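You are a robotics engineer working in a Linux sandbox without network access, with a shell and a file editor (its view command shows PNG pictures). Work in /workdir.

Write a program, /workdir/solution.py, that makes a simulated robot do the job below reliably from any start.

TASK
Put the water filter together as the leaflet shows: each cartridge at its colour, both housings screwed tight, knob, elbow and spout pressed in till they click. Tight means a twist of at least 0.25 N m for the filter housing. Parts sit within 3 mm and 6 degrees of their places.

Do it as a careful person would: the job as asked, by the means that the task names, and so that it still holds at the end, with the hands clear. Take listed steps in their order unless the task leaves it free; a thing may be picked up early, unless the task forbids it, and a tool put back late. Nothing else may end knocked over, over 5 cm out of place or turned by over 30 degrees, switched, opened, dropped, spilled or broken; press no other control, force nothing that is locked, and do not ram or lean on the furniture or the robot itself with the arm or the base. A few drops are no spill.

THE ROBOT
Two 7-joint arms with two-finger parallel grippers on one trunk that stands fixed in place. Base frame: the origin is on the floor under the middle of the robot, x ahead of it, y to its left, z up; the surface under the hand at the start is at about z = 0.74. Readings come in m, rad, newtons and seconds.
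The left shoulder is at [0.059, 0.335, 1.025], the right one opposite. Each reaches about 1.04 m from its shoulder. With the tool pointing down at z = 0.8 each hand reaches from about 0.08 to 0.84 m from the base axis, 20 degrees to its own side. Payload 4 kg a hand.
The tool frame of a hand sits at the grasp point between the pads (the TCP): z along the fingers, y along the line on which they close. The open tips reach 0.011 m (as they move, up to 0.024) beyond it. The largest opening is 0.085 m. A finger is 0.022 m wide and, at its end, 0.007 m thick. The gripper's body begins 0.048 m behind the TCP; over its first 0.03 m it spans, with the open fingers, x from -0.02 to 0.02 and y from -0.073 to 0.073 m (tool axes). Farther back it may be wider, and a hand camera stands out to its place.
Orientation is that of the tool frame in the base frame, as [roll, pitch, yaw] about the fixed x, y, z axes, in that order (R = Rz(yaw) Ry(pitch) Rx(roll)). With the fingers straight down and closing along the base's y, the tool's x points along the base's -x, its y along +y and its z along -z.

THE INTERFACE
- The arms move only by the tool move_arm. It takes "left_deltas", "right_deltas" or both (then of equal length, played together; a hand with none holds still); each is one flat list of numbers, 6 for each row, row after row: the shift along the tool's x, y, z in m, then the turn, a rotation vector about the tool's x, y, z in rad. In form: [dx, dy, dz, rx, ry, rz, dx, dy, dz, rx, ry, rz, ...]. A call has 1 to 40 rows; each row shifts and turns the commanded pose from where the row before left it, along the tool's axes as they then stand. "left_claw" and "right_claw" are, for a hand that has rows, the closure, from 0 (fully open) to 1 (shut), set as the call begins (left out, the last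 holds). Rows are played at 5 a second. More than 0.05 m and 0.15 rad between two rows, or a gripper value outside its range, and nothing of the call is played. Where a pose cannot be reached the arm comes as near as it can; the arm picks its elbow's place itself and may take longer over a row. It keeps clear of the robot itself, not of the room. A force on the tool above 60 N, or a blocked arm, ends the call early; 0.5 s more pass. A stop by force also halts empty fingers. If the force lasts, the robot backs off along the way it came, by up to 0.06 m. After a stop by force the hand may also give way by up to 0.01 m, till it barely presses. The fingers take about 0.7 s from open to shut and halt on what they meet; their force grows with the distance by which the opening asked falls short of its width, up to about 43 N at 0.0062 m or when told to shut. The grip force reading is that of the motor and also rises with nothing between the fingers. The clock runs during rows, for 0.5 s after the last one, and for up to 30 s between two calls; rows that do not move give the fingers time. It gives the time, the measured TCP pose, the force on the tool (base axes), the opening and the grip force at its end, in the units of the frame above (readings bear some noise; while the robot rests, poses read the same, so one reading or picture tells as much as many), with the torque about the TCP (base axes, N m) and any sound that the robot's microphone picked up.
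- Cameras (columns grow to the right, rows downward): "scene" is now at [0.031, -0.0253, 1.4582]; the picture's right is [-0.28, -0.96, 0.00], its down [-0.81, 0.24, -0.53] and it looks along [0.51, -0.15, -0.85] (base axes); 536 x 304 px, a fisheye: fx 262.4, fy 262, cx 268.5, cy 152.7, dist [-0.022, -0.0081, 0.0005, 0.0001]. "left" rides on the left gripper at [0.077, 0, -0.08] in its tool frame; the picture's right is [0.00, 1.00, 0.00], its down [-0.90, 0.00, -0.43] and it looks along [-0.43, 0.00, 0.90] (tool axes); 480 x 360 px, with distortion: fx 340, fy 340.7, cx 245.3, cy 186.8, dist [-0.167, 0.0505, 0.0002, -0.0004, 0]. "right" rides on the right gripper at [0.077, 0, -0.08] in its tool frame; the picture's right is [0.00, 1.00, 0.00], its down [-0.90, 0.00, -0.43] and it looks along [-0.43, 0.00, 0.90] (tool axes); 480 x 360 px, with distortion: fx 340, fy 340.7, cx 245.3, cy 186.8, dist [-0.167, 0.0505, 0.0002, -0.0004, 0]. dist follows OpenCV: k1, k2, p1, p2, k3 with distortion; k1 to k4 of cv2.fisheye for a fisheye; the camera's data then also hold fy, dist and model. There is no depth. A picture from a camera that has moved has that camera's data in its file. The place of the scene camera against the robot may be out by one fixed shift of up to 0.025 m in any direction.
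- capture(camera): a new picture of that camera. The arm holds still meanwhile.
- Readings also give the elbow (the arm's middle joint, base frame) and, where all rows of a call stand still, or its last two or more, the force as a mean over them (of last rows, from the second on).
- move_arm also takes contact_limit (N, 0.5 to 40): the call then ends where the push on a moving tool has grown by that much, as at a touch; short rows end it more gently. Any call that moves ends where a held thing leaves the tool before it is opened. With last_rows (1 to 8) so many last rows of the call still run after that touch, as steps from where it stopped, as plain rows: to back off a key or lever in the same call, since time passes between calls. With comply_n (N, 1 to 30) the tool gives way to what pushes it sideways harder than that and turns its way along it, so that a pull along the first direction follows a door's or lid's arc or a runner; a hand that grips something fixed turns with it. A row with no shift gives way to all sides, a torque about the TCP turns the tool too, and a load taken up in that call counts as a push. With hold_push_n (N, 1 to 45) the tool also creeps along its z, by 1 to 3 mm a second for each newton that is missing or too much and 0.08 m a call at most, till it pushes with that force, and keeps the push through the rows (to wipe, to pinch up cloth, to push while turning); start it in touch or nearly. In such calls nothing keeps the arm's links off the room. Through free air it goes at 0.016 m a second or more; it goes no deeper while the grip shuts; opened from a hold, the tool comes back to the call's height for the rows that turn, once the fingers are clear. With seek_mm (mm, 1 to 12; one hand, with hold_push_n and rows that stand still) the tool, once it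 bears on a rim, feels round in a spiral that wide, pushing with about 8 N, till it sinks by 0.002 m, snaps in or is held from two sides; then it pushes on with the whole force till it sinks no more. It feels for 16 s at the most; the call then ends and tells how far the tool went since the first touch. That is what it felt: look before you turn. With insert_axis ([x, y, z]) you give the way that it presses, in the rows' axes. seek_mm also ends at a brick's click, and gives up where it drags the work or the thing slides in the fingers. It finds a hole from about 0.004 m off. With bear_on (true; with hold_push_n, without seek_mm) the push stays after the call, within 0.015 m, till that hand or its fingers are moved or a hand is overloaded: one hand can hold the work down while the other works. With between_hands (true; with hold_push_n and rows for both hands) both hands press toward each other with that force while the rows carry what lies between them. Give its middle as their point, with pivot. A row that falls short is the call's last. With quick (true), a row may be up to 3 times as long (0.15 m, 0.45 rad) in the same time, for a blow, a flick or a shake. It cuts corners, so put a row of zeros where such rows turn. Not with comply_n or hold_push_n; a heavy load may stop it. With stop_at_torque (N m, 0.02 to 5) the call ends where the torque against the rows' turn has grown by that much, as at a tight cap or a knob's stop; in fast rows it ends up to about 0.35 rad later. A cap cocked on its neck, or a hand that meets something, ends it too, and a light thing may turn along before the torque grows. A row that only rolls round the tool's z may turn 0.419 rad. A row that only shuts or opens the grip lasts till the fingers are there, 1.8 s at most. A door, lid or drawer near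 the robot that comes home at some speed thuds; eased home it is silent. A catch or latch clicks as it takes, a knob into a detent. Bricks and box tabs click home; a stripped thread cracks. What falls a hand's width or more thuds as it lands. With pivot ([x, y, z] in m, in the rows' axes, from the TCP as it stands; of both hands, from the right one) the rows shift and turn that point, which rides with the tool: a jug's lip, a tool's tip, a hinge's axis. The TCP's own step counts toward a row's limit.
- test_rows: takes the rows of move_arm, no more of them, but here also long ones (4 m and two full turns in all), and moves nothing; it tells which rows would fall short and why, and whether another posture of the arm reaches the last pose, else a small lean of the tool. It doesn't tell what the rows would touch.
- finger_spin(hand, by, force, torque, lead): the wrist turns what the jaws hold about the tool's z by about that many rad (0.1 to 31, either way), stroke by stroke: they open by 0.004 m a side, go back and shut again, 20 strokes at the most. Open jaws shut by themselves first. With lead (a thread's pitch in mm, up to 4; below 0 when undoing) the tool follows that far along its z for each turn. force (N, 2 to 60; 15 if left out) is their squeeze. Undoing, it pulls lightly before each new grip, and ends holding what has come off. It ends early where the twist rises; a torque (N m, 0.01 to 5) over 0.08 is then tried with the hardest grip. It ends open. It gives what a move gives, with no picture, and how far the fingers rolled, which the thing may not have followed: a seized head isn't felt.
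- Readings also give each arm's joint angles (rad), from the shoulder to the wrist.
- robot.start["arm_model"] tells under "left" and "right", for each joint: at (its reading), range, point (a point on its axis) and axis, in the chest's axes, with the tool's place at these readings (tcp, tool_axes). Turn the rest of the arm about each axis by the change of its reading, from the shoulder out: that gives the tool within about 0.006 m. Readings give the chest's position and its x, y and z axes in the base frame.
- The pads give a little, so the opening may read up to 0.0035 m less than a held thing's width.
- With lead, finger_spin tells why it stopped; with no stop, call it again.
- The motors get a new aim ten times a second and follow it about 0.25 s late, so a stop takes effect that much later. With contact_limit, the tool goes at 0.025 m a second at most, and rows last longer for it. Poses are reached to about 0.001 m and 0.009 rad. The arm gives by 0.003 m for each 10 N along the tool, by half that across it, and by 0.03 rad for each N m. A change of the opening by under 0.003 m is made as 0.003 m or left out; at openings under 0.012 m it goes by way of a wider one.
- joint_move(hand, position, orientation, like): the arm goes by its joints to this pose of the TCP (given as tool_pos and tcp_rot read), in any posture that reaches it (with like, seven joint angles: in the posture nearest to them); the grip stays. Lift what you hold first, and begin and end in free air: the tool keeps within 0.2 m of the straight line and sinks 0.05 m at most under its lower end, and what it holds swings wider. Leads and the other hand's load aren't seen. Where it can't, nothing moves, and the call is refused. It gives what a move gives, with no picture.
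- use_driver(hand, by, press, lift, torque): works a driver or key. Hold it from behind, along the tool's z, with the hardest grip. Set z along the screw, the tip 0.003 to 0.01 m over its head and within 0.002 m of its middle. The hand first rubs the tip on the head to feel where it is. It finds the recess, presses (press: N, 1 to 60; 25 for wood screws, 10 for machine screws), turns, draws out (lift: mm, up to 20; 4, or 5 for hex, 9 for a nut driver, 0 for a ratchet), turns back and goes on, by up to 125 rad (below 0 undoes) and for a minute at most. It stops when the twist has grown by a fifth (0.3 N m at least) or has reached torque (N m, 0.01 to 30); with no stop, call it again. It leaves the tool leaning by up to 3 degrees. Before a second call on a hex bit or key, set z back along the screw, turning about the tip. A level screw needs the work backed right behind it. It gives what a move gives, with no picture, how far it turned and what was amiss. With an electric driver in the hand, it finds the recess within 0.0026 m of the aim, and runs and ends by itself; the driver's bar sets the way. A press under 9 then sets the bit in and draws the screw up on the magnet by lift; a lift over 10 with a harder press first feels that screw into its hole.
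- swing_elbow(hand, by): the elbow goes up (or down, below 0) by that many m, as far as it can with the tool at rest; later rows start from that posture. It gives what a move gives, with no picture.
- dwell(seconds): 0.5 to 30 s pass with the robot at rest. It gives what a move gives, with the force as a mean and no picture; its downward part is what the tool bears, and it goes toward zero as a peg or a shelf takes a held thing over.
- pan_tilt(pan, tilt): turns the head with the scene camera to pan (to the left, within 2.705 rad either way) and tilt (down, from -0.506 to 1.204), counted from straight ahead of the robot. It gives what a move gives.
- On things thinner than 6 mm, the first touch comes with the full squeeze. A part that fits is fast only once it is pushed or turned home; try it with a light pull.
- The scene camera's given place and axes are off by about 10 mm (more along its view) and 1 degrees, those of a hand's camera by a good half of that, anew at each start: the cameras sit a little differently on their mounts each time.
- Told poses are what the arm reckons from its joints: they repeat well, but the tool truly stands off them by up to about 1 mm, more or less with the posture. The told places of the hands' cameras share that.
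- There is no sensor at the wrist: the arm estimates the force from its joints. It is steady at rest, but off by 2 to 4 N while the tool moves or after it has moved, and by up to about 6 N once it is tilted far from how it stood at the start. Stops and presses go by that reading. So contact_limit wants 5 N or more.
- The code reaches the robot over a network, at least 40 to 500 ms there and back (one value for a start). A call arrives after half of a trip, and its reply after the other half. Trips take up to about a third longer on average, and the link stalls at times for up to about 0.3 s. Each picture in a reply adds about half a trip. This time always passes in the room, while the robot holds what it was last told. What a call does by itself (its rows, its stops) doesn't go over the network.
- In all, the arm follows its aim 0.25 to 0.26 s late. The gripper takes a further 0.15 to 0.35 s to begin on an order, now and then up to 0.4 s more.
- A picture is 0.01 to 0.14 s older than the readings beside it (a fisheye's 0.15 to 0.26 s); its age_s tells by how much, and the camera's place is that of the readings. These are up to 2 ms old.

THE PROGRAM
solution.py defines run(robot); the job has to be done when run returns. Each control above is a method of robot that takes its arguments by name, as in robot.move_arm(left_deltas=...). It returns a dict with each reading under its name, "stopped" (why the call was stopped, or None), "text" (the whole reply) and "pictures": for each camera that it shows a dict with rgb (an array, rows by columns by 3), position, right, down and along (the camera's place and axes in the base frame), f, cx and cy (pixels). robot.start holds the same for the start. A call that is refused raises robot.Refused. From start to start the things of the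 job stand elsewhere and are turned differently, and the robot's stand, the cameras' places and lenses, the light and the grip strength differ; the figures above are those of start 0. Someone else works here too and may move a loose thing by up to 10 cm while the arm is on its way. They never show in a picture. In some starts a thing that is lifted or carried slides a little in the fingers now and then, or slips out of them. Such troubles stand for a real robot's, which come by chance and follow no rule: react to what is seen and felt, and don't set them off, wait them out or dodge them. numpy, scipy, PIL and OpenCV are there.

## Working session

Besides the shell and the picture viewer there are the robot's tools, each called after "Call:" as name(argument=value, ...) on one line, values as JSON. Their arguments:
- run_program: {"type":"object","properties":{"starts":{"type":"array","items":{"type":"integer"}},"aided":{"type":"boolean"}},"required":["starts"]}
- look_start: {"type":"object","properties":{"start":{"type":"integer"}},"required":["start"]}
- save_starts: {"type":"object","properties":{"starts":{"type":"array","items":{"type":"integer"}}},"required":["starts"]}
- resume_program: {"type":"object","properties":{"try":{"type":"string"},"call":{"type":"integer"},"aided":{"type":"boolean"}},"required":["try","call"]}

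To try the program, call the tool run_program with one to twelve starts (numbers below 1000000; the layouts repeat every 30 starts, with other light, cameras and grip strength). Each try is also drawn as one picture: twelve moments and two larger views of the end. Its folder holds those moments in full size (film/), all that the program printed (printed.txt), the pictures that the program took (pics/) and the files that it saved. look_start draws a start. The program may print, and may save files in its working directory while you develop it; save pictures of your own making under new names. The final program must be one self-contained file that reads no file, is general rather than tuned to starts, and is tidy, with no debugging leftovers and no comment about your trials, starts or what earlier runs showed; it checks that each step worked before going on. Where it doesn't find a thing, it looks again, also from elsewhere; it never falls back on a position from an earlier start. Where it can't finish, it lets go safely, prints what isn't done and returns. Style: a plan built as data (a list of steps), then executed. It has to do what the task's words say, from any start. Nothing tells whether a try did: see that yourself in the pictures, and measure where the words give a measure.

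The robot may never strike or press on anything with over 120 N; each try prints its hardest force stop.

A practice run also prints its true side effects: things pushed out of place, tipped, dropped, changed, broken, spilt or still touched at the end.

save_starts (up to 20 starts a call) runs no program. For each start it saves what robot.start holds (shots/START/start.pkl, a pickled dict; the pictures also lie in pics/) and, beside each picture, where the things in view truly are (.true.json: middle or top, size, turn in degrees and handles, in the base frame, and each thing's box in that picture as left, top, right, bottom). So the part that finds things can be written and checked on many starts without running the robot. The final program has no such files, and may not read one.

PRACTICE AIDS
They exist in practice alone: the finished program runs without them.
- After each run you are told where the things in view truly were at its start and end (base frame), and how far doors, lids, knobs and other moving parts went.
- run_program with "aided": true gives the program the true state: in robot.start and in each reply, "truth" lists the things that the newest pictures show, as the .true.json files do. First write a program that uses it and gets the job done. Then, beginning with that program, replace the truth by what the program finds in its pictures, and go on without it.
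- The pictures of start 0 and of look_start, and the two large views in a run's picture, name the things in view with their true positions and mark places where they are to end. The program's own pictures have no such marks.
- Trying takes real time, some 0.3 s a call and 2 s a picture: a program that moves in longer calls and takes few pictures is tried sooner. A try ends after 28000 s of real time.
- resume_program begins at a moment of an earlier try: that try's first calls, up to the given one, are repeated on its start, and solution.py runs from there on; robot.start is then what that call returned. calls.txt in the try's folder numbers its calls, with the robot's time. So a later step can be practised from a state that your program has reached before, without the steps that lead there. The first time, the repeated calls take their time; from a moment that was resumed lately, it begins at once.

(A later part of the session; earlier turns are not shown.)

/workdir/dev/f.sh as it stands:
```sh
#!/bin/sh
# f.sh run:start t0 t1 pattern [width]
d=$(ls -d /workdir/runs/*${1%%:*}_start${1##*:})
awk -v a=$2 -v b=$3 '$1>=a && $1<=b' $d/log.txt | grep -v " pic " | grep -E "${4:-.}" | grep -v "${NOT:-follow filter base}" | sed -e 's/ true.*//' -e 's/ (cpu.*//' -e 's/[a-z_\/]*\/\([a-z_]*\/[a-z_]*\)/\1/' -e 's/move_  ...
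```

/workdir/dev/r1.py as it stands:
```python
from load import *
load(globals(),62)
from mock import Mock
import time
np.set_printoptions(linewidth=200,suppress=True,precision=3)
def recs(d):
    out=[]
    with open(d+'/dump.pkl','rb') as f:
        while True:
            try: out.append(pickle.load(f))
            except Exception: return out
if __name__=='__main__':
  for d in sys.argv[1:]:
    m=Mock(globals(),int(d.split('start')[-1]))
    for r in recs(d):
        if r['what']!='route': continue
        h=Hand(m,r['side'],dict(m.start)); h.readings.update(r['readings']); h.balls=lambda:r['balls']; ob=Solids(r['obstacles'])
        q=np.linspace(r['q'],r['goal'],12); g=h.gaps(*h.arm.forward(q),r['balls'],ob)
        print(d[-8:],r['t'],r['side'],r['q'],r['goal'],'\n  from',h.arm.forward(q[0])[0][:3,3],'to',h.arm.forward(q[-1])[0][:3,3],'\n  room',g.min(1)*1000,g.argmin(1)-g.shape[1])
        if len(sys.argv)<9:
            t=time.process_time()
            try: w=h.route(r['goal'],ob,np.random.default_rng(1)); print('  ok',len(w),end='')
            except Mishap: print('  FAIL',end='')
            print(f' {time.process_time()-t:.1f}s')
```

Call:
run_program(starts=[250,251,256,257,262,264,266,240,243,249], aided=true)

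```text
start 250: the program ran to its end; ended at 1431 s after 676 calls; force stops 0; side effects: none; picture: runs/021_start250/film.png
truly, at the start (base frame, m): pleated cartridge middle [0.614, -0.288, 0.798], turned -1.0 degrees; centring ring middle [0.548, -0.334, 0.756], turned 84.0 degrees; sealing ring middle [0.749, -0.23, 0.761], turned 90.0 degrees; resin cartridge middle [0.643, -0.358, 0.798], turned 16.0 degrees; centring ring middle [0.476, -0.319, 0.744], turned 91.0 degrees; filter housing middle [0.574, 0.115, 0.808], turned 90.0 degrees; filter housing middle [0.542, 0.227, 0.776], turned -164.0 degrees; swan neck spout middle [0.674, 0.15, 0.817], turned 90.0 degrees; inlet elbow middle [0.722, 0.134, 0.76], turned -180.0 degrees; valve knob middle [0.73, 0.182, 0.762], turned 52.0 degrees; water filter leaflet middle [0.401, -0.062, 0.873], turned 90.0 degrees; filter base middle [0.639, -0.06, 0.784], turned 90.0 degrees; filter parts board middle [0.659, -0.06, 0.754], turned 90.0 degrees; teal t-shirt middle [0.543, -0.528, 0.776], its own corners (two of the hem, then the upper outer ends) [[0.539, -0.449, 0.745], [0.547, -0.521, 0.745], [0.445, -0.577, 0.745], [0.62, -0.473, 0.745]], the middle of its top edge [0.52, -0.612, 0.749], 21% lying open; ironing tray middle [0.534, -0.525, 0.755], turned 180.0 degrees
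truly, at the end (base frame, m): pleated cartridge middle [0.628, -0.104, 0.844], turned 3.0 degrees; centring ring middle [0.628, -0.104, 0.884], turned 68.0 degrees; sealing ring middle [0.628, -0.014, 0.786], turned 128.0 degrees; resin cartridge middle [0.628, -0.014, 0.844], turned 23.0 degrees; centring ring middle [0.629, -0.014, 0.884], turned 60.0 degrees; filter housing middle [0.628, -0.104, 0.844], turned 79.0 degrees; filter housing middle [0.628, -0.014, 0.844], turned 24.0 degrees; swan neck spout middle [0.621, 0.067, 0.85], turned 89.0 degrees; inlet elbow middle [0.627, -0.172, 0.808], turned 90.0 degrees; valve knob middle [0.668, 0.046, 0.8], turned 81.0 degrees; teal t-shirt middle [0.543, -0.528, 0.776], its own corners (two of the hem, then the upper outer ends) [[0.539, -0.449, 0.745], [0.547, -0.521, 0.745], [0.445, -0.577, 0.745], [0.62, -0.473, 0.745]], the middle of its top edge [0.52, -0.612, 0.749], 21% lying open; ironing tray middle [0.534, -0.525, 0.755], turned 180.0 degrees
elbow clicked into the blue port: the left hand closed to 31 mm, not to 42 mm
end 1430.7 calls 676 pics 152 cpu 306

start 251: the program ran to its end; ended at 1518 s after 687 calls; force stops 0; side effects: none; picture: runs/021_start251/film.png
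truly, at the start (base frame, m): sealing ring middle [0.749, -0.265, 0.761], turned 90.0 degrees; pleated cartridge middle [0.687, -0.227, 0.798], turned 34.0 degrees; centring ring middle [0.798, -0.095, 0.756], turned 38.0 degrees; sealing ring middle [0.749, -0.18, 0.761], turned 90.0 degrees; resin cartridge middle [0.589, -0.253, 0.798], turned 128.0 degrees; centring ring middle [0.526, -0.284, 0.756], turned -170.0 degrees; filter housing middle [0.574, 0.165, 0.808], turned 90.0 degrees; filter housing middle [0.462, 0.265, 0.766], turned -8.0 degrees; swan neck spout middle [0.674, 0.2, 0.817], turned 90.0 degrees; inlet elbow middle [0.756, 0.15, 0.76], turned -82.0 degrees; water filter leaflet middle [0.386, -0.013, 0.873], turned 90.0 degrees; teal t-shirt middle [0.543, -0.478, 0.776], its own corners (two of the hem, then the upper outer ends) [[0.539, -0.399, 0.745], [0.547, -0.471, 0.745], [0.445, -0.527, 0.745], [0.62, -0.423, 0.745]], the middle of its top edge [0.52, -0.562, 0.749], 21% lying open; ironing tray middle [0.534, -0.475, 0.755], turned 180.0 degrees; filter base middle [0.639, -0.01, 0.784], turned 90.0 degrees
truly, at the end (base frame, m): pleated cartridge middle [0.622, -0.059, 0.844], turned 45.0 degrees; centring ring middle [0.617, 0.03, 0.884], turned 109.0 degrees; resin cartridge middle [0.616, 0.03, 0.844], turned 134.0 degrees; centring ring middle [0.623, -0.059, 0.884], turned 156.0 degrees; filter housing middle [0.623, -0.06, 0.844], turned 92.0 degrees; filter housing middle [0.617, 0.03, 0.844], turned 100.0 degrees; swan neck spout middle [0.603, 0.111, 0.85], turned 94.0 degrees; inlet elbow middle [0.627, -0.128, 0.808], turned 94.0 degrees; valve knob middle [0.653, 0.093, 0.8], turned -96.0 degrees; teal t-shirt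 middle [0.543, -0.478, 0.776], its own corners (two of the hem, then the upper outer ends) [[0.539, -0.399, 0.745], [0.547, -0.471, 0.745], [0.445, -0.527, 0.745], [0.62, -0.423, 0.745]], the middle of its top edge [0.52, -0.562, 0.749], 21% lying open; ironing tray middle [0.534, -0.475, 0.755], turned 180.0 degrees
sealing ring round the orange boss: the sealing ring is not home
end 1517.8 calls 687 pics 161 cpu 323

start 256: the program ran to its end; ended at 1520 s after 679 calls; force stops 0; side effects: none; picture: runs/021_start256/film.png
truly, at the start (base frame, m): sealing ring middle [0.749, -0.165, 0.761], turned 90.0 degrees; pleated cartridge middle [0.676, -0.117, 0.798], turned 81.0 degrees; centring ring middle [0.485, -0.19, 0.744], turned -134.0 degrees; sealing ring middle [0.749, -0.08, 0.761], turned 90.0 degrees; resin cartridge middle [0.691, -0.174, 0.798], turned -77.0 degrees; centring ring middle [0.54, -0.071, 0.756], turned 28.0 degrees; filter housing middle [0.574, 0.265, 0.808], turned 90.0 degrees; filter housing middle [0.489, 0.356, 0.769], turned -157.0 degrees; swan neck spout middle [0.674, 0.3, 0.817], turned 90.0 degrees; water filter leaflet middle [0.394, 0.09, 0.873], turned 90.0 degrees; teal t-shirt middle [0.543, -0.378, 0.776], its own corners (two of the hem, then the upper outer ends) [[0.539, -0.299, 0.745], [0.547, -0.371, 0.745], [0.445, -0.427, 0.745], [0.62, -0.323, 0.745]], the middle of its top edge [0.52, -0.462, 0.749], 21% lying open; ironing tray middle [0.534, -0.375, 0.755], turned 180.0 degrees; filter base middle [0.639, 0.09, 0.784], turned 90.0 degrees; filter parts board middle [0.659, 0.09, 0.754], turned 90.0 degrees
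truly, at the end (base frame, m): sealing ring middle [0.627, 0.045, 0.786], turned 73.0 degrees; pleated cartridge middle [0.627, 0.045, 0.844], turned 129.0 degrees; centring ring middle [0.626, 0.046, 0.884], turned 122.0 degrees; sealing ring middle [0.626, 0.135, 0.786], turned 101.0 degrees; resin cartridge middle [0.626, 0.134, 0.844], turned -38.0 degrees; centring ring middle [0.627, 0.134, 0.884], turned 39.0 degrees; filter housing middle [0.627, 0.045, 0.844], turned 126.0 degrees; filter housing middle [0.627, 0.135, 0.844], turned -37.0 degrees; swan neck spout middle [0.62, 0.216, 0.85], turned 87.0 degrees; inlet elbow middle [0.627, -0.023, 0.808], turned 86.0 degrees; valve knob middle [0.667, 0.195, 0.8], turned -31.0 degrees; teal t-shirt middle [0.543, -0.378, 0.776], its own corners (two of the hem, then the upper outer ends) [[0.539, -0.299, 0.745], [0.547, -0.371, 0.745], [0.445, -0.427, 0.745], [0.62, -0.323, 0.745]], the middle of its top edge [0.52, -0.462, 0.749], 21% lying open; ironing tray middle [0.534, -0.375, 0.755], turned 180.0 degrees
housing screwed over the resin cartridge: the filter housing cannot be made out in the fingers
housing screwed over the resin cartridge: the filter housing cannot be made out in the fingers
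end 1519.5 calls 679 pics 153 cpu 310

start 257: the program ran to its end; ended at 1676 s after 732 calls; force stops 0; side effects: none; picture: runs/021_start257/film.png
truly, at the start (base frame, m): sealing ring middle [0.749, -0.265, 0.761], turned 90.0 degrees; pleated cartridge middle [0.592, -0.197, 0.798], turned 53.0 degrees; centring ring middle [0.567, -0.305, 0.756], turned 173.0 degrees; sealing ring middle [0.749, -0.18, 0.761], turned 90.0 degrees; resin cartridge middle [0.648, -0.293, 0.798], turned 133.0 degrees; centring ring middle [0.75, 0.028, 0.756], turned -27.0 degrees; filter housing middle [0.574, 0.165, 0.808], turned 90.0 degrees; filter housing middle [0.492, 0.274, 0.773], turned 107.0 degrees; swan neck spout middle [0.674, 0.2, 0.817], turned 90.0 degrees; inlet elbow middle [0.789, 0.211, 0.76], turned -61.0 degrees; valve knob middle [0.778, 0.277, 0.762], turned 75.0 degrees; water filter leaflet middle [0.394, -0.01, 0.873], turned 90.0 degrees; filter base middle [0.639, -0.01, 0.784], turned 90.0 degrees; filter parts board middle [0.659, -0.01, 0.754], turned 90.0 degrees; teal t-shirt middle [0.543, -0.478, 0.776], its own corners (two of the hem, then the upper outer ends) [[0.539, -0.399, 0.745], [0.547, -0.471, 0.745], [0.445, -0.527, 0.745], [0.62, -0.423, 0.745]], the middle of its top edge [0.52, -0.562, 0.749], 21% lying open
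truly, at the end (base frame, m): pleated cartridge middle [0.628, -0.055, 0.844], turned 9.0 degrees; centring ring middle [0.628, -0.054, 0.884], turned 134.0 degrees; resin cartridge middle [0.628, 0.035, 0.844], turned 119.0 degrees; centring ring middle [0.628, 0.035, 0.884], turned -59.0 degrees; filter housing middle [0.628, -0.055, 0.844], turned 105.0 degrees; filter housing middle [0.628, 0.035, 0.844], turned 0.0 degrees; swan neck spout middle [0.619, 0.117, 0.85], turned 91.0 degrees; inlet elbow middle [0.628, -0.123, 0.808], turned 92.0 degrees; valve knob middle [0.668, 0.095, 0.8], turned 23.0 degrees; teal t-shirt middle [0.543, -0.478, 0.776], its own corners (two of the hem, then the upper outer ends) [[0.539, -0.399, 0.745], [0.547, -0.471, 0.745], [0.445, -0.527, 0.745], [0.62, -0.423, 0.745]], the middle of its top edge [0.52, -0.562, 0.749], 21% lying open; ironing tray middle [0.534, -0.475, 0.755], turned 180.0 degrees
housing screwed over the resin cartridge: the filter housing did not go in
housing screwed over the resin cartridge: the filter housing did not go in
end 1675.4 calls 732 pics 164 cpu 350

start 262: the program ran to its end; ended at 1534 s after 704 calls; force stops 0; side effects: none; picture: runs/021_start262/film.png
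truly, at the start (base frame, m): sealing ring middle [0.749, -0.215, 0.761], turned 90.0 degrees; pleated cartridge middle [0.664, -0.13, 0.798], turned 90.0 degrees; centring ring middle [0.595, -0.143, 0.756], turned 169.0 degrees; sealing ring middle [0.749, -0.13, 0.761], turned 90.0 degrees; resin cartridge middle [0.663, -0.297, 0.781], turned -49.0 degrees; centring ring middle [0.731, -0.006, 0.756], turned -86.0 degrees; filter housing middle [0.574, 0.215, 0.808], turned 90.0 degrees; filter housing middle [0.542, 0.3, 0.777], turned 45.0 degrees; swan neck spout middle [0.674, 0.25, 0.817], turned 90.0 degrees; inlet elbow middle [0.794, 0.261, 0.76], turned -26.0 degrees; valve knob middle [0.719, 0.326, 0.762], turned 85.0 degrees; water filter leaflet middle [0.393, 0.028, 0.873], turned 92.0 degrees; filter base middle [0.639, 0.04, 0.784], turned 90.0 degrees; teal t-shirt middle [0.543, -0.429, 0.776], its own corners (two of the hem, then the upper outer ends) [[0.539, -0.349, 0.745], [0.547, -0.422, 0.745], [0.445, -0.478, 0.745], [0.62, -0.374, 0.745]], the middle of its top edge [0.52, -0.513, 0.749], 21% lying open; filter parts board middle [0.659, 0.04, 0.754], turned 90.0 degrees; ironing tray middle [0.534, -0.425, 0.755], turned 180.0 degrees
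truly, at the end (base frame, m): sealing ring middle [0.625, -0.005, 0.786], turned 105.0 degrees; pleated cartridge middle [0.625, -0.005, 0.844], turned 97.0 degrees; centring ring middle [0.625, -0.005, 0.884], turned -127.0 degrees; sealing ring middle [0.627, 0.084, 0.786], turned 92.0 degrees; resin cartridge middle [0.627, 0.084, 0.844], turned 5.0 degrees; centring ring middle [0.628, 0.084, 0.884], turned -103.0 degrees; filter housing middle [0.626, -0.005, 0.844], turned 52.0 degrees; filter housing middle [0.627, 0.085, 0.844], turned 9.0 degrees; swan neck spout middle [0.621, 0.167, 0.85], turned 89.0 degrees; inlet elbow middle [0.625, -0.073, 0.808], turned 88.0 degrees; valve knob middle [0.669, 0.144, 0.8], turned 44.0 degrees; teal t-shirt middle [0.543, -0.429, 0.776], its own corners (two of the hem, then the upper outer ends) [[0.539, -0.35, 0.745], [0.547, -0.422, 0.745], [0.444, -0.478, 0.745], [0.62, -0.374, 0.745]], the middle of its top edge [0.52, -0.513, 0.749], 20% lying open; ironing tray middle [0.534, -0.426, 0.755], turned 180.0 degrees
centring ring on the resin cartridge: the centring ring is not where it was
housing screwed over the pleated cartridge: the filter housing slipped out of the fingers
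end 1533.7 calls 704 pics 163 cpu 325

start 264: the program ran to its end; ended at 1565 s after 738 calls; force stops 0; side effects: none; picture: runs/021_start264/film.png
truly, at the start (base frame, m): sealing ring middle [0.749, -0.315, 0.761], turned 90.0 degrees; pleated cartridge middle [0.639, -0.256, 0.798], turned 160.0 degrees; centring ring middle [0.527, -0.341, 0.756], turned -95.0 degrees; sealing ring middle [0.749, -0.23, 0.761], turned 90.0 degrees; resin cartridge middle [0.689, -0.331, 0.798], turned -180.0 degrees; centring ring middle [0.634, -0.344, 0.756], turned -166.0 degrees; filter housing middle [0.574, 0.115, 0.808], turned 90.0 degrees; filter housing middle [0.38, 0.299, 0.766], turned -25.0 degrees; swan neck spout middle [0.674, 0.15, 0.817], turned 90.0 degrees; inlet elbow middle [0.718, 0.104, 0.76], turned 150.0 degrees; valve knob middle [0.78, 0.168, 0.762], turned 170.0 degrees; water filter leaflet middle [0.394, -0.06, 0.873], turned 90.0 degrees; filter base middle [0.639, -0.06, 0.784], turned 90.0 degrees
truly, at the end (base frame, m): sealing ring middle [0.627, -0.105, 0.786], turned 130.0 degrees; pleated cartridge middle [0.628, -0.105, 0.844], turned 177.0 degrees; centring ring middle [0.628, -0.015, 0.884], turned -139.0 degrees; sealing ring middle [0.628, -0.015, 0.786], turned 142.0 degrees; resin cartridge middle [0.628, -0.016, 0.844], turned -171.0 degrees; centring ring middle [0.628, -0.105, 0.884], turned 127.0 degrees; filter housing middle [0.628, -0.105, 0.844], turned 65.0 degrees; filter housing middle [0.628, -0.015, 0.844], turned 18.0 degrees; swan neck spout middle [0.622, 0.066, 0.85], turned 85.0 degrees; inlet elbow middle [0.627, -0.173, 0.808], turned 86.0 degrees; valve knob middle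 [0.668, 0.045, 0.8], turned -178.0 degrees; teal t-shirt middle [0.543, -0.528, 0.776], its own corners (two of the hem, then the upper outer ends) [[0.539, -0.449, 0.745], [0.547, -0.521, 0.745], [0.445, -0.577, 0.745], [0.62, -0.473, 0.745]], the middle of its top edge [0.52, -0.612, 0.749], 21% lying open; ironing tray middle [0.534, -0.525, 0.755], turned 180.0 degrees
sealing ring round the white boss: the sealing ring slipped out of the fingers
elbow clicked into the blue port: the inlet elbow did not go in
spout clicked into the chrome port: the right hand closed to 17 mm, not to 8 mm
end 1565.1 calls 738 pics 171 cpu 351

start 266: the program ran to its end; ended at 1590 s after 705 calls; force stops 0; side effects: none; picture: runs/021_start266/film.png
truly, at the start (base frame, m): sealing ring middle [0.749, -0.265, 0.761], turned 90.0 degrees; pleated cartridge middle [0.631, -0.191, 0.798], turned 105.0 degrees; centring ring middle [0.495, -0.283, 0.744], turned 129.0 degrees; sealing ring middle [0.749, -0.18, 0.761], turned 90.0 degrees; resin cartridge middle [0.593, -0.29, 0.798], turned 68.0 degrees; centring ring middle [0.79, -0.109, 0.756], turned -132.0 degrees; filter housing middle [0.574, 0.165, 0.808], turned 90.0 degrees; filter housing middle [0.457, 0.238, 0.765], turned -124.0 degrees; swan neck spout middle [0.674, 0.2, 0.817], turned 90.0 degrees; inlet elbow middle [0.754, 0.172, 0.776], turned 90.0 degrees; valve knob middle [0.768, 0.234, 0.762], turned 117.0 degrees; water filter leaflet middle [0.38, -0.015, 0.873], turned 90.0 degrees; teal t-shirt middle [0.543, -0.478, 0.776], its own corners (two of the hem, then the upper outer ends) [[0.539, -0.399, 0.745], [0.547, -0.471, 0.745], [0.445, -0.527, 0.745], [0.62,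 -0.423, 0.745]], the middle of its top edge [0.52, -0.562, 0.749], 21% lying open; ironing tray middle [0.534, -0.475, 0.755], turned 180.0 degrees; filter base middle [0.639, -0.01, 0.784], turned 90.0 degrees; filter parts board middle [0.659, -0.01, 0.754], turned 90.0 degrees
truly, at the end (base frame, m): pleated cartridge middle [0.616, -0.065, 0.844], turned 112.0 degrees; centring ring middle [0.616, -0.066, 0.884], turned 60.0 degrees; sealing ring middle [0.603, 0.024, 0.786], turned 151.0 degrees; resin cartridge middle [0.604, 0.024, 0.844], turned 34.0 degrees; centring ring middle [0.604, 0.024, 0.884], turned -91.0 degrees; filter housing middle [0.616, -0.065, 0.844], turned 92.0 degrees; filter housing middle [0.604, 0.024, 0.844], turned -85.0 degrees; swan neck spout middle [0.585, 0.103, 0.85], turned 98.0 degrees; inlet elbow middle [0.626, -0.133, 0.808], turned 99.0 degrees; valve knob middle [0.635, 0.089, 0.8], turned 102.0 degrees; teal t-shirt middle [0.543, -0.478, 0.776], its own corners (two of the hem, then the upper outer ends) [[0.539, -0.399, 0.745], [0.547, -0.471, 0.745], [0.445, -0.527, 0.745], [0.62, -0.423, 0.745]], the middle of its top edge [0.52, -0.562, 0.749], 21% lying open; ironing tray middle [0.534, -0.475, 0.755], turned 180.0 degrees
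housing screwed over the resin cartridge: the filter housing did not go in
end 1590.0 calls 705 pics 163 cpu 298

start 240: the program ran to its end; ended at 1808 s after 831 calls; force stops 0; side effects: none; picture: runs/021_start240/film.png
truly, at the start (base frame, m): sealing ring middle [0.551, 0.265, 0.761], turned -90.0 degrees; pleated cartridge middle [0.636, 0.18, 0.798], turned -90.0 degrees; centring ring middle [0.715, 0.182, 0.756], turned -145.0 degrees; sealing ring middle [0.551, 0.18, 0.761], turned -90.0 degrees; resin cartridge middle [0.7, 0.266, 0.798], turned 177.0 degrees; centring ring middle [0.47, 0.261, 0.744], turned 160.0 degrees; filter housing middle [0.765, -0.171, 0.777], turned 170.0 degrees; filter housing middle [0.736, -0.255, 0.777], turned -123.0 degrees; swan neck spout middle [0.626, -0.2, 0.817], turned -90.0 degrees; inlet elbow middle [0.571, -0.169, 0.76], turned 39.0 degrees; valve knob middle [0.489, -0.262, 0.756], turned -42.0 degrees; filter base middle [0.661, 0.01, 0.784], turned -90.0 degrees; filter parts board middle [0.641, 0.01, 0.754], turned -90.0 degrees
truly, at the end (base frame, m): pleated cartridge middle [0.658, 0.071, 0.844], turned -92.0 degrees; centring ring middle [0.658, 0.071, 0.884], turned -158.0 degrees; resin cartridge middle [0.663, -0.018, 0.844], turned -173.0 degrees; centring ring middle [0.664, -0.018, 0.884], turned -179.0 degrees; filter housing middle [0.658, 0.071, 0.844], turned 111.0 degrees; filter housing middle [0.663, -0.019, 0.844], turned 112.0 degrees; swan neck spout middle [0.677, -0.1, 0.85], turned -85.0 degrees; inlet elbow middle [0.653, 0.139, 0.808], turned -85.0 degrees; valve knob middle [0.627, -0.082, 0.8], turned 154.0 degrees
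sealing ring round the white boss: the left arm was stopped: stopped in row 3 (left hand): the arm was blocked (hand on something outside); the commanded pose is now the measured one
pleated cartridge on the white boss: the pleated cartridge slipped out of the fingers
centring ring on the pleated cartridge: the centring ring cannot be made out in the fingers
centring ring on the pleated cartridge: the centring ring cannot be made out in the fingers
housing screwed over the resin cartridge: the filter housing did not go in
end 1808.4 calls 831 pics 183 cpu 353

start 243: the program ran to its end; ended at 1422 s after 650 calls; force stops 0; side effects: none; picture: runs/021_start243/film.png
truly, at the start (base frame, m): sealing ring middle [0.749, -0.315, 0.761], turned 90.0 degrees; pleated cartridge middle [0.64, -0.257, 0.798], turned 2.0 degrees; centring ring middle [0.533, -0.264, 0.756], turned -25.0 degrees; sealing ring middle [0.749, -0.23, 0.761], turned 90.0 degrees; resin cartridge middle [0.68, -0.397, 0.781], turned 165.0 degrees; centring ring middle [0.867, -0.191, 0.744], turned 99.0 degrees; filter housing middle [0.574, 0.115, 0.808], turned 90.0 degrees; filter housing middle [0.574, 0.2, 0.808], turned 90.0 degrees; swan neck spout middle [0.674, 0.15, 0.817], turned 90.0 degrees; inlet elbow middle [0.791, 0.16, 0.755], turned 82.0 degrees; valve knob middle [0.763, 0.221, 0.762], turned -154.0 degrees; water filter leaflet middle [0.394, -0.06, 0.873], turned 90.0 degrees; filter base middle [0.639, -0.06, 0.784], turned 90.0 degrees; filter parts board middle [0.659, -0.06, 0.754], turned 90.0 degrees; teal t-shirt middle [0.543, -0.529, 0.776], its own corners (two of the hem, then the upper outer ends) [[0.539, -0.45, 0.745], [0.547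, -0.522, 0.745], [0.444, -0.578, 0.745], [0.62, -0.474, 0.745]], the middle of its top edge [0.519, -0.613, 0.749], 21% lying open; ironing tray middle [0.534, -0.526, 0.755], turned 180.0 degrees
truly, at the end (base frame, m): pleated cartridge middle [0.628, -0.104, 0.844], turned 32.0 degrees; centring ring middle [0.628, -0.104, 0.884], turned 38.0 degrees; resin cartridge middle [0.628, -0.015, 0.844], turned -154.0 degrees; centring ring middle [0.628, -0.016, 0.884], turned 89.0 degrees; filter housing middle [0.628, -0.105, 0.844], turned 61.0 degrees; filter housing middle [0.628, -0.015, 0.844], turned 103.0 degrees; swan neck spout middle [0.62, 0.067, 0.85], turned 91.0 degrees; inlet elbow middle [0.628, -0.173, 0.808], turned 92.0 degrees; valve knob middle [0.669, 0.045, 0.8], turned 153.0 degrees; teal t-shirt middle [0.543, -0.529, 0.776], its own corners (two of the hem, then the upper outer ends) [[0.539, -0.45, 0.745], [0.547, -0.522, 0.745], [0.444, -0.578, 0.745], [0.62, -0.474, 0.745]], the middle of its top edge [0.519, -0.613, 0.749], 21% lying open; ironing tray middle [0.534, -0.526, 0.755], turned 180.0 degrees
centring ring on the resin cartridge: the centring ring is not where it was
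end 1421.4 calls 650 pics 150 cpu 291

start 249: the program ran to its end; ended at 1777 s after 794 calls; force stops 0; side effects: none; picture: runs/021_start249/film.png
truly, at the start (base frame, m): sealing ring middle [0.749, -0.265, 0.761], turned 90.0 degrees; pleated cartridge middle [0.673, -0.208, 0.798], turned 121.0 degrees; centring ring middle [0.498, -0.307, 0.744], turned -129.0 degrees; sealing ring middle [0.749, -0.18, 0.761], turned 90.0 degrees; resin cartridge middle [0.637, -0.271, 0.798], turned 69.0 degrees; centring ring middle [0.77, -0.078, 0.756], turned 143.0 degrees; filter housing middle [0.565, 0.165, 0.777], turned -97.0 degrees; filter housing middle [0.583, 0.284, 0.777], turned 83.0 degrees; swan neck spout middle [0.674, 0.2, 0.817], turned 90.0 degrees; inlet elbow middle [0.725, 0.21, 0.76], turned 155.0 degrees; teal t-shirt middle [0.543, -0.478, 0.776], its own corners (two of the hem, then the upper outer ends) [[0.539, -0.399, 0.745], [0.547, -0.471, 0.745], [0.445, -0.527, 0.745], [0.62, -0.423, 0.745]], the middle of its top edge [0.52, -0.562, 0.749], 21% lying open; ironing tray middle [0.534, -0.475, 0.755], turned 180.0 degrees
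truly, at the end (base frame, m): pleated cartridge middle [0.619, -0.063, 0.844], turned 128.0 degrees; centring ring middle [0.611, 0.028, 0.884], turned -14.0 degrees; sealing ring middle [0.611, 0.028, 0.786], turned 160.0 degrees; resin cartridge middle [0.611, 0.027, 0.844], turned 59.0 degrees; centring ring middle [0.618, -0.062, 0.884], turned -175.0 degrees; filter housing middle [0.619, -0.062, 0.844], turned -169.0 degrees; filter housing middle [0.611, 0.027, 0.844], turned 2.0 degrees; swan neck spout middle [0.595, 0.108, 0.85], turned 96.0 degrees; inlet elbow middle [0.625, -0.13, 0.808], turned 95.0 degrees; valve knob middle [0.645, 0.091, 0.8], turned -127.0 degrees; teal t-shirt middle [0.543, -0.478, 0.776], its own corners (two of the hem, then the upper outer ends) [[0.539, -0.399, 0.745], [0.547, -0.471, 0.745], [0.445, -0.527, 0.745], [0.62, -0.423, 0.745]], the middle of its top edge [0.52, -0.562, 0.749], 21% lying open; ironing tray middle [0.534, -0.475, 0.755], turned 180.0 degrees
sealing ring round the orange boss: the sealing ring is not home
sealing ring round the orange boss: the sealing ring is not home
sealing ring round the orange boss: there is no way to grip the sealing ring
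end 1776.5 calls 794 pics 193 cpu 397
```

```bash
cd /workdir; for k in 250 251 256 257 262 264 266 240 243 249; do echo == $k $(tail -n 1 runs/021_start$k/printed.txt); grep "====" runs/021_start$k/log.txt | grep -v "done:" | sed 's/ (cpu.*//' | cut -c1-130; done; cat dev/c10.py; python3 dev/c10.py 021
```

```text
== 250 end 1430.7 calls 676 pics 152 cpu 306
1145.3 ==== elbow clicked into the blue port: the left hand closed to 31 mm, not to 42 mm
== 251 end 1517.8 calls 687 pics 161 cpu 323
 301.2 ==== sealing ring round the orange boss: the sealing ring is not home
== 256 end 1519.5 calls 679 pics 153 cpu 310
 849.0 ==== housing screwed over the resin cartridge: the filter housing cannot be made out in the fingers
 867.9 ==== housing screwed over the resin cartridge: the filter housing cannot be made out in the fingers
== 257 end 1675.4 calls 732 pics 164 cpu 350
 879.0 ==== housing screwed over the resin cartridge: the filter housing did not go in
 938.1 ==== housing screwed over the resin cartridge: the filter housing did not go in
== 262 end 1533.7 calls 704 pics 163 cpu 325
 441.7 ==== centring ring on the resin cartridge: the centring ring is not where it was
 595.7 ==== housing screwed over the pleated cartridge: the filter housing slipped out of the fingers
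== 264 end 1565.1 calls 738 pics 171 cpu 351
 158.1 ==== sealing ring round the white boss: the sealing ring slipped out of the fingers
1307.0 ==== elbow clicked into the blue port: the inlet elbow did not go in
1449.9 ==== spout clicked into the chrome port: the right hand closed to 17 mm, not to 8 mm
== 266 end 1590.0 calls 705 pics 163 cpu 298
1021.1 ==== housing screwed over the resin cartridge: the filter housing did not go in
== 240 end 1808.4 calls 831 pics 183 cpu 353
 173.3 ==== sealing ring round the white boss: the left arm was stopped: stopped in row 3 (left hand): the arm was blocked (hand o
 338.4 ==== pleated cartridge on the white boss: the pleated cartridge slipped out of the fingers
 494.3 ==== centring ring on the pleated cartridge: the centring ring cannot be made out in the fingers
 504.6 ==== centring ring on the pleated cartridge: the centring ring cannot be made out in the fingers
1095.0 ==== housing screwed over the resin cartridge: the filter housing did not go in
== 243 end 1421.4 calls 650 pics 150 cpu 291
 495.0 ==== centring ring on the resin cartridge: the centring ring is not where it was
== 249 end 1776.5 calls 794 pics 193 cpu 397
 342.5 ==== sealing ring round the orange boss: the sealing ring is not home
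 413.6 ==== sealing ring round the orange boss: the sealing ring is not home
 416.3 ==== sealing ring round the orange boss: there is no way to grip the sealing ring
"""base moves > 2.5 mm or 1.5 deg between views"""
from r1 import *
for d in sorted(glob.glob(f'../runs/{sys.argv[1]}_start*')):
    last=None; o=[]
    for r in recs(d):
        if r['what']=='view':
            for t in r['truth'] or []:
                if t['name']=='filter base':
                    c=np.r_[np.array(t['centre'][:2])*1000,t['yaw']]
                    if last is not None and (np.hypot(*(c-last)[:2])>2.9 or abs(c[2]-last[2])>1.5): o.append(f"{lt:.0f}-{r['t']:.0f}: {np.round(c-last).astype(int).tolist()}")
                    last,lt=c,r['t']
    print(d[-3:],'; '.join(o))
```

```bash
cd /workdir/dev; export OMP_NUM_THREADS=1 OPENBLAS_NUM_THREADS=1; python3 c10.py 021; cd ..; echo; NOT=zzz dev/f.sh 021:240 150 176 "#|follow seal" 170 | tail -16; echo; dev/f.sh 021:257 840 945 "#|follow filter hou|====" 150 | tail -50
```

```text
240 164-175: [-15, 15, 3]
243 
249 251-260: [-13, -7, 6]
250 
251 216-225: [-9, -4, 4]
256 
257 
262 
264 
266 268-278: [-18, -10, 8]

 153.1 # 43 travel/swing L joint | p -294.7 4.4 170.5 | F 1.1 1.1 -0.4 | w 6.8 g48 
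 155.1 # 44 travel/swing L joint | p -55.7 -7.1 123.9 | F 1.5 1.2 0.5 | w 6.8 g48 
 160.0 # 45 travel/swing R joint | p 34.5 32.7 139.6 | F 1.5 -0.3 1.2 | w 85.3 g0 
 160.0 sealing ring mg [19, 20] share 0.92 n 247 moved -0.4 0.3 4.2 1.5deg ERR -0.4 2.1 -0.0 tilt 1.3/1
 164.2 # 48 feel L 8 c8 | p -55.5 -6.7 83.6 | F 0.4 1.7 0.0 | w 6.8 g48 
 164.2 sealing ring mg [21, 22] share 0.84 n 230 moved 0.1 0.3 0.7 0.7deg ERR -0.0 1.8 -0.0 tilt 0.6/0
 166.8 # 51 feel L 1 c8 | p -55.8 -6.5 83.0 | F 1.0 2.5 -0.3 | w 6.8 g48 
 167.7 # 52 feel L 1 c8 | p -55.0 -6.2 81.6 | F 1.2 2.2 1.7 | w 6.8 g48 
 169.4 # 53 let_go/jaws L 1 left_claw=0.85 | p -56.3 -8.6 81.9 | F -3.7 4.9 4.9 | w 12.4 g0 
 170.3 # 54 insert/let_go L 1 | p -56.6 -9.9 81.6 | F 5.2 -0.4 3.0 | w 13.6 g3 
 171.5 # 55 feel L 5 c8 | p -57.1 -10.7 83.7 | F 1.8 -0.8 -2.1 | w 13.3 g1 STOP 3
 173.3 # 56 slide L 3 | p -57.1 -16.5 124.7 | F -0.1 1.7 1.8 | w 12.7 g0 STOP 3
 175.1 # 57 recover L 6 | p -55.4 -10.4 154.6 | F -0.5 0.5 -1.0 | w 12.7 g0 
 175.1 sealing ring inspect [23, 24] share 0.87 n 232 moved 1.1 -8.5 -6.8 23.4deg ERR -0.3 2.2 -0.4 tilt 23.1/23
 175.1 sealing ring inspect [23, 24] share 0.87 n 229 moved 1.7 -8.7 9.5 23.0deg ERR -0.3 2.1 -0.5 tilt 22.9/23

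 841.3 # 394 travel/swing R joint | p -132.3 -16.7 341.6 | F -0.1 1.5 1.5 | w 61.2 g0 
 843.0 # 395 travel/swing R joint | p -85.8 -4.9 261.9 | F 1.5 1.1 2.8 | w 61.2 g0 
 843.0 filter housing mg [89, 90] share 0.66 n 209 moved 0.5 -0.5 0.5 0.8deg ERR 0.7 0.3 0.4 tilt 1.0/1
 849.5 # 397 feel L 8 c8 | p 50.6 13.7 202.5 | F 0.6 -1.6 4.2 | w 48.6 g50 
 849.5 filter housing mg [91, 92] share 0.73 n 402 moved -0.8 1.6 -0.9 1.3deg ERR -0.2 1.3 -0.1 tilt 1.2/0
 854.1 # 400 feel L 1 c8 | p 48.2 13.4 204.0 | F 0.2 -1.6 4.2 | w 48.6 g50 
 854.1 filter housing mg [93, 94] share 0.73 n 399 moved 0.0 0.2 0.2 0.1deg ERR -0.2 1.8 0.1 tilt 0.4/1
 859.0 # 403 feel L 1 c8 | p 48.4 12.4 204.1 | F 0.0 -1.2 4.2 | w 48.6 g50 
 860.5 # 404 feel L 19 c8 | p 48.6 12.3 198.5 | F 0.3 -0.9 5.0 | w 48.6 g50 STOP 4
 877.8 # 405 lower/seek L 6 hold_push_n=9 seek_mm=3.50 | p 48.5 11.4 198.5 | F -0.5 -1.3 11.2 | w 48.6 g50 
 879.0 # 406 feel L 18 c8 | p 49.6 11.1 198.5 | F -0.2 -1.0 4.7 | w 48.6 g50 STOP 3
 879.0 ==== housing screwed over the resin cartridge: the filter housing did not go in
 881.3 # 407 recover L 8 | p 53.1 12.5 240.4 | F 0.8 -2.4 3.6 | w 48.6 g50 
 884.2 # 408 travel/swing R joint | p -467.9 241.8 391.4 | F 1.5 1.4 -0.4 | w 61.2 g0 
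 885.2 # 409 travel/swing L joint | p 48.2 13.2 239.7 | F 0.3 -1.4 3.7 | w 48.6 g51 
 889.1 # 410 swing/swing R joint | p -375.8 98.1 284.3 | F -0.1 -0.8 2.0 | w 61.2 g0 
 892.3 # 411 swing/swing R joint | p 25.6 91.7 198.8 | F 2.3 0.5 1.6 | w 61.2 g0 
 899.7 # 414 swing/swing R joint | p -88.9 98.7 142.1 | F -1.6 1.3 1.8 | w 61.2 g0 
 903.5 # 415 swing/swing R joint | p -88.4 -5.4 262.3 | F 2.2 2.0 1.0 | w 61.2 g0 
 903.5 filter housing mg [96, 97] share 0.74 n 286 moved -0.3 -2.5 1.1 1.4deg ERR -0.8 -0.6 0.8 tilt 1.5/1
 909.3 # 417 feel L 8 c8 | p 50.6 12.4 202.3 | F 1.4 -2.4 4.4 | w 48.6 g50 
 909.3 filter housing mg [98, 99] share 0.72 n 298 moved 0.6 0.5 -1.6 1.1deg ERR 0.1 -0.4 -1.2 tilt 1.0/1
 913.8 # 420 feel L 1 c8 | p 50.5 13.1 204.0 | F 0.7 -2.0 3.3 | w 48.6 g51 
 913.8 filter housing mg [100, 101] share 0.75 n 423 moved -0.4 1.5 0.5 3.3deg ERR -0.6 1.9 -0.6 tilt 1.9/1
 918.1 # 423 feel L 1 c8 | p 48.9 12.3 204.0 | F 0.7 -1.9 3.0 | w 48.6 g51 
 919.6 # 424 feel L 19 c8 | p 48.5 12.1 198.7 | F 0.2 -1.2 4.6 | w 48.6 g51 STOP 4
 936.8 # 425 lower/seek L 6 hold_push_n=9 seek_mm=3.50 | p 42.0 7.5 198.5 | F 0.9 1.4 11.3 | w 48.6 g50 
 938.1 # 426 feel L 18 c8 | p 40.8 8.5 198.7 | F 0.0 -0.8 4.2 | w 48.6 g50 STOP 3
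 938.1 ==== housing screwed over the resin cartridge: the filter housing did not go in
 940.2 # 427 recover L 7 | p 47.4 14.0 239.8 | F -0.5 -2.3 3.1 | w 48.6 g50 
 945.0 # 428 travel/swing R joint | p -468.7 239.2 391.1 | F 0.0 0.3 1.2 | w 61.2 g0 
```

```bash
cd /workdir; for a in "249 250 262" "251 215 227" "266 267 280" "250 160 185" "243 160 185"; do set -- $a; echo == $1; M=s/x/x/ dev/f.sh 021:$1 $2 $3 "#" 170 | grep -B2 -A4 "let_go/jaws" | head -8; done; grep -n "def pad_balls" -B32 -A28 src/30_things.py src/20_solids.py | cut -d- -f3- | head -90
```

```text
== 249
 254.7 # 87 feel R 1 c8 | p 29.1 26.4 85.2 | F 0.5 -0.5 1.5 | M 0.18 0.06 0.17 | w 6.8 g49 
 255.5 # 88 feel R 1 c8 | p 31.0 26.0 82.5 | F -0.6 -1.5 2.5 | M 0.07 -0.10 0.14 | w 6.8 g48 
 256.7 # 89 let_go/jaws R 1 right_claw=0.85 | p 28.8 28.3 82.8 | F -5.6 -5.2 5.3 | M 0.12 0.02 -0.04 | w 12.0 g0 
 257.6 # 90 insert/let_go R 1 | p 28.1 29.2 82.9 | F 4.4 2.6 0.9 | M 0.16 0.16 -0.01 | w 13.3 g2 
 258.9 # 91 feel R 5 c8 | p 27.6 30.3 86.1 | F 0.7 0.1 0.6 | M 0.14 0.01 -0.04 | w 12.7 g0 STOP 4
 260.1 # 92 slide R 3 | p 28.1 28.2 155.5 | F 0.7 -0.4 -4.8 | M -0.06 0.21 0.12 | w 12.7 g0 
== 251
 219.4 # 76 feel R 1 c8 | p 30.0 26.6 84.1 | F 0.3 -1.7 0.4 | M 0.28 -0.03 0.03 | w 6.7 g46 
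 220.3 # 77 feel R 1 c8 | p 28.7 26.7 82.2 | F 0.7 -1.5 2.9 | M -0.02 0.09 -0.06 | w 6.7 g45 
 221.6 # 78 let_go/jaws R 1 right_claw=0.85 | p 27.3 28.1 82.4 | F -3.6 -5.5 5.4 | M 0.06 0.07 0.06 | w 12.0 g0 
 222.4 # 79 insert/let_go R 1 | p 26.6 29.0 82.1 | F 4.3 0.6 2.1 | M 0.16 -0.01 0 | w 13.2 g2 
 223.8 # 80 feel R 5 c8 | p 26.1 30.3 84.4 | F -0.9 -2.2 1.1 | M 0.18 0.01 0.02 | w 12.8 g0 STOP 3
 225.1 # 81 slide R 3 | p 27.3 25.2 160.4 | F -0.4 0.6 1.0 | M -0.11 -0.01 -0.05 | w 12.8 g0 
== 266
 271.7 # 97 feel R 1 c8 | p 29.8 26.7 85.4 | F 0.0 -0.4 1.1 | M 0.05 -0.15 -0.03 | w 6.8 g48 
 272.7 # 98 feel R 1 c8 | p 30.0 26.9 82.2 | F 0.2 -0.8 4.1 | M 0.06 -0.11 -0.04 | w 6.8 g48 
 274.0 # 99 let_go/jaws R 1 right_claw=0.85 | p 28.2 28.5 82.5 | F -4.2 -4.5 6.0 | M 0.17 -0.06 0.03 | w 12.4 g0 
 275.0 # 100 insert/let_go R 1 | p 27.6 29.1 82.4 | F 3.0 2.5 2.8 | M 0.14 -0.09 0.07 | w 13.3 g2 
 276.3 # 101 feel R 5 c8 | p 27.9 29.9 84.5 | F 1.9 1.5 0.3 | M 0.21 -0.14 -0.04 | w 13.3 g1 STOP 3
 277.7 # 102 slide R 3 | p 27.0 23.9 167.8 | F 1.3 -0.6 10.2 | M 0 -0.13 0.01 | w 12.8 g0 
== 250
 170.8 # 51 feel R 1 c8 | p -59.9 26.7 85.3 | F -0.1 -0.5 1.8 | M -0.14 -0.05 -0.05 | w 6.9 g48 
 171.7 # 52 feel R 1 c8 | p -59.6 26.5 81.9 | F -0.5 -0.7 4.5 | M 0.10 -0.17 -0.03 | w 6.9 g48 
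 172.9 # 53 let_go/jaws R 1 right_claw=0.85 | p -61.4 28.3 82.0 | F -3.8 -3.6 4.2 | M 0.06 0.03 -0.05 | w 12.5 g0 
 173.7 # 54 insert/let_go R 1 | p -63.0 31.1 81.9 | F 1.5 0.6 2.5 | M 0.19 0.05 0.05 | w 13.2 g1 
 175.3 # 55 feel R 5 c8 | p -63.1 30.1 105.1 | F 1.1 -1.2 -1.0 | M -0.03 -0.04 -0.12 | w 12.7 g0 
 176.3 # 56 slide R 2 | p -61.8 29.6 156.8 | F -0.3 -0.6 -0.7 | M -0.11 -0.32 -0.22 | w 12.7 g0 
 182.3 # 59 travel/swing L joint | p 539.7 240.1 389.1 | F -1.0 -1.8 -1.4 | M 0.46 -0.28 -0.02 | w 85.3 g0 
== 243
 161.5 # 52 feel R 1 c8 | p -59.6 27.3 86.7 | F 0.9 -0.3 -0.8 | M -0.10 0.20 -0.19 | w 6.4 g48 
 162.3 # 53 feel R 1 c8 | p -60.7 26.5 84.3 | F 1.8 -0.5 0.3 | M -0.25 0.32 -0.15 | w 6.4 g48 
 163.6 # 54 let_go/jaws R 1 right_claw=0.85 | p -61.7 27.6 84.7 | F -1.5 -5.1 0.4 | M 0.47 0.58 -0.07 | w 12.7 g0 
 164.5 # 55 insert/let_go R 1 | p -62.8 29.8 84.8 | F 0.7 -1.2 -1.9 | M 0.22 0.23 -0.03 | w 12.7 g0 
 166.1 # 56 feel R 5 c8 | p -62.4 27.4 108.5 | F -1.2 0.5 -1.8 | M -0.17 -0.19 0.03 | w 12.7 g0 
 167.2 # 57 slide R 2 | p -58.9 23.5 159.6 | F 0.0 1.6 -2.4 | M -0.16 0.09 -0.18 | w 12.7 g0 
 173.1 # 60 travel/swing L joint | p 541.2 237.2 390.7 | F -1.5 -0.6 -0.6 | M 0.19 -0.15 -0.06 | w 85.2 g0 
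    """How far the tips reach beyond the TCP at this opening."""
    return np.sqrt(0.0575 ** 2 - (width / 2 - 0.0057) ** 2) - 0.0328


def pads(width):
    inner, tip, out = 500 * width, 1000 * fingertip(width), []
    for side in (-1, 1):
        a, b = side * inner, side * (inner + 6.5)
        out += block((-11, a, tip - 37.4), (11, b, tip - 5.7), BLACK)
        out += block((-5.3, a, tip - 11.4), (5.3, b, tip), BLACK)
        out += [item for x in (-5.3, 5.3) for item in rod((x, a, tip - 5.7), (x, b, tip - 5.7), 5.7, BLACK)]
    return out


def hand_body(width):
    """All of the hand behind its pads: the fingers' links, the palm, the cameras and the wrist."""
    inner, tip = 500 * width, 1000 * fingertip(width)
    swing = 0.8 * (1 - width / FULL_OPENING)
    knuckle = 30.6 + 31.7 * np.cos(swing - 0.12), -83.5 + 31.7 * np.sin(swing - 0.12)
    out = []
    for side in (-1, 1):
        out += block((-7.5, side * (inner + 3), tip - 42), (7.5, side * (inner + 13), tip - 6), BLACK, 0)
        out += rod((0, side * (inner + 8), tip - 41), (0, side * (inner + 31), tip - 52), 9, BLACK, edges=0)
        out += rod((0, side * (inner + 24), tip - 44), (0, side * knuckle[0], knuckle[1] - 8), 9, BLACK, edges=0)
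        for x in (-13, 13):
            out += rod((x, side * (inner + 7.5), tip - 38), (x, side * 13.2, -77.5), 7, BLACK, edges=0)
    out += block((-20, -42, -105), (20, 42, -62), BLACK, 0) + post(0, 0, -190, -78, 42, BLACK, edges=0)
    out += post(0, 0, -355, -125, 48, BLACK, edges=0) + block((30, -48, -172), (82, 48, -140), BLACK, 0)
    out += block((-55, -20, -130), (-33, 20, -92), BLACK, 0) + rod((35, 0, -125), (78, 0, -102), 9, BLACK, edges=0)
    return out + block((-14, -21, -34), (14, 21, -3), BLACK, 0, pose(about(1, -0.445), mm(*HAND_CAMERA)))


src/30_things.py:40:def pad_balls(width):
    return mm(*((x, side * (500 * width + 3.3), 1000 * fingertip(width) - back, 3.3, 1000 * BLACK)
                for side, x, back in product((-1, 1), (-6.7, 0, 6.7), (3.3, 10, 17, 25, 33))))


def hand_balls(width):
    return np.r_[pad_balls(width), Solids(hand_body(width)).balls()]


def hand_solids(T, width):
    return Solids(pads(width) + hand_body(width)).at(T)
```

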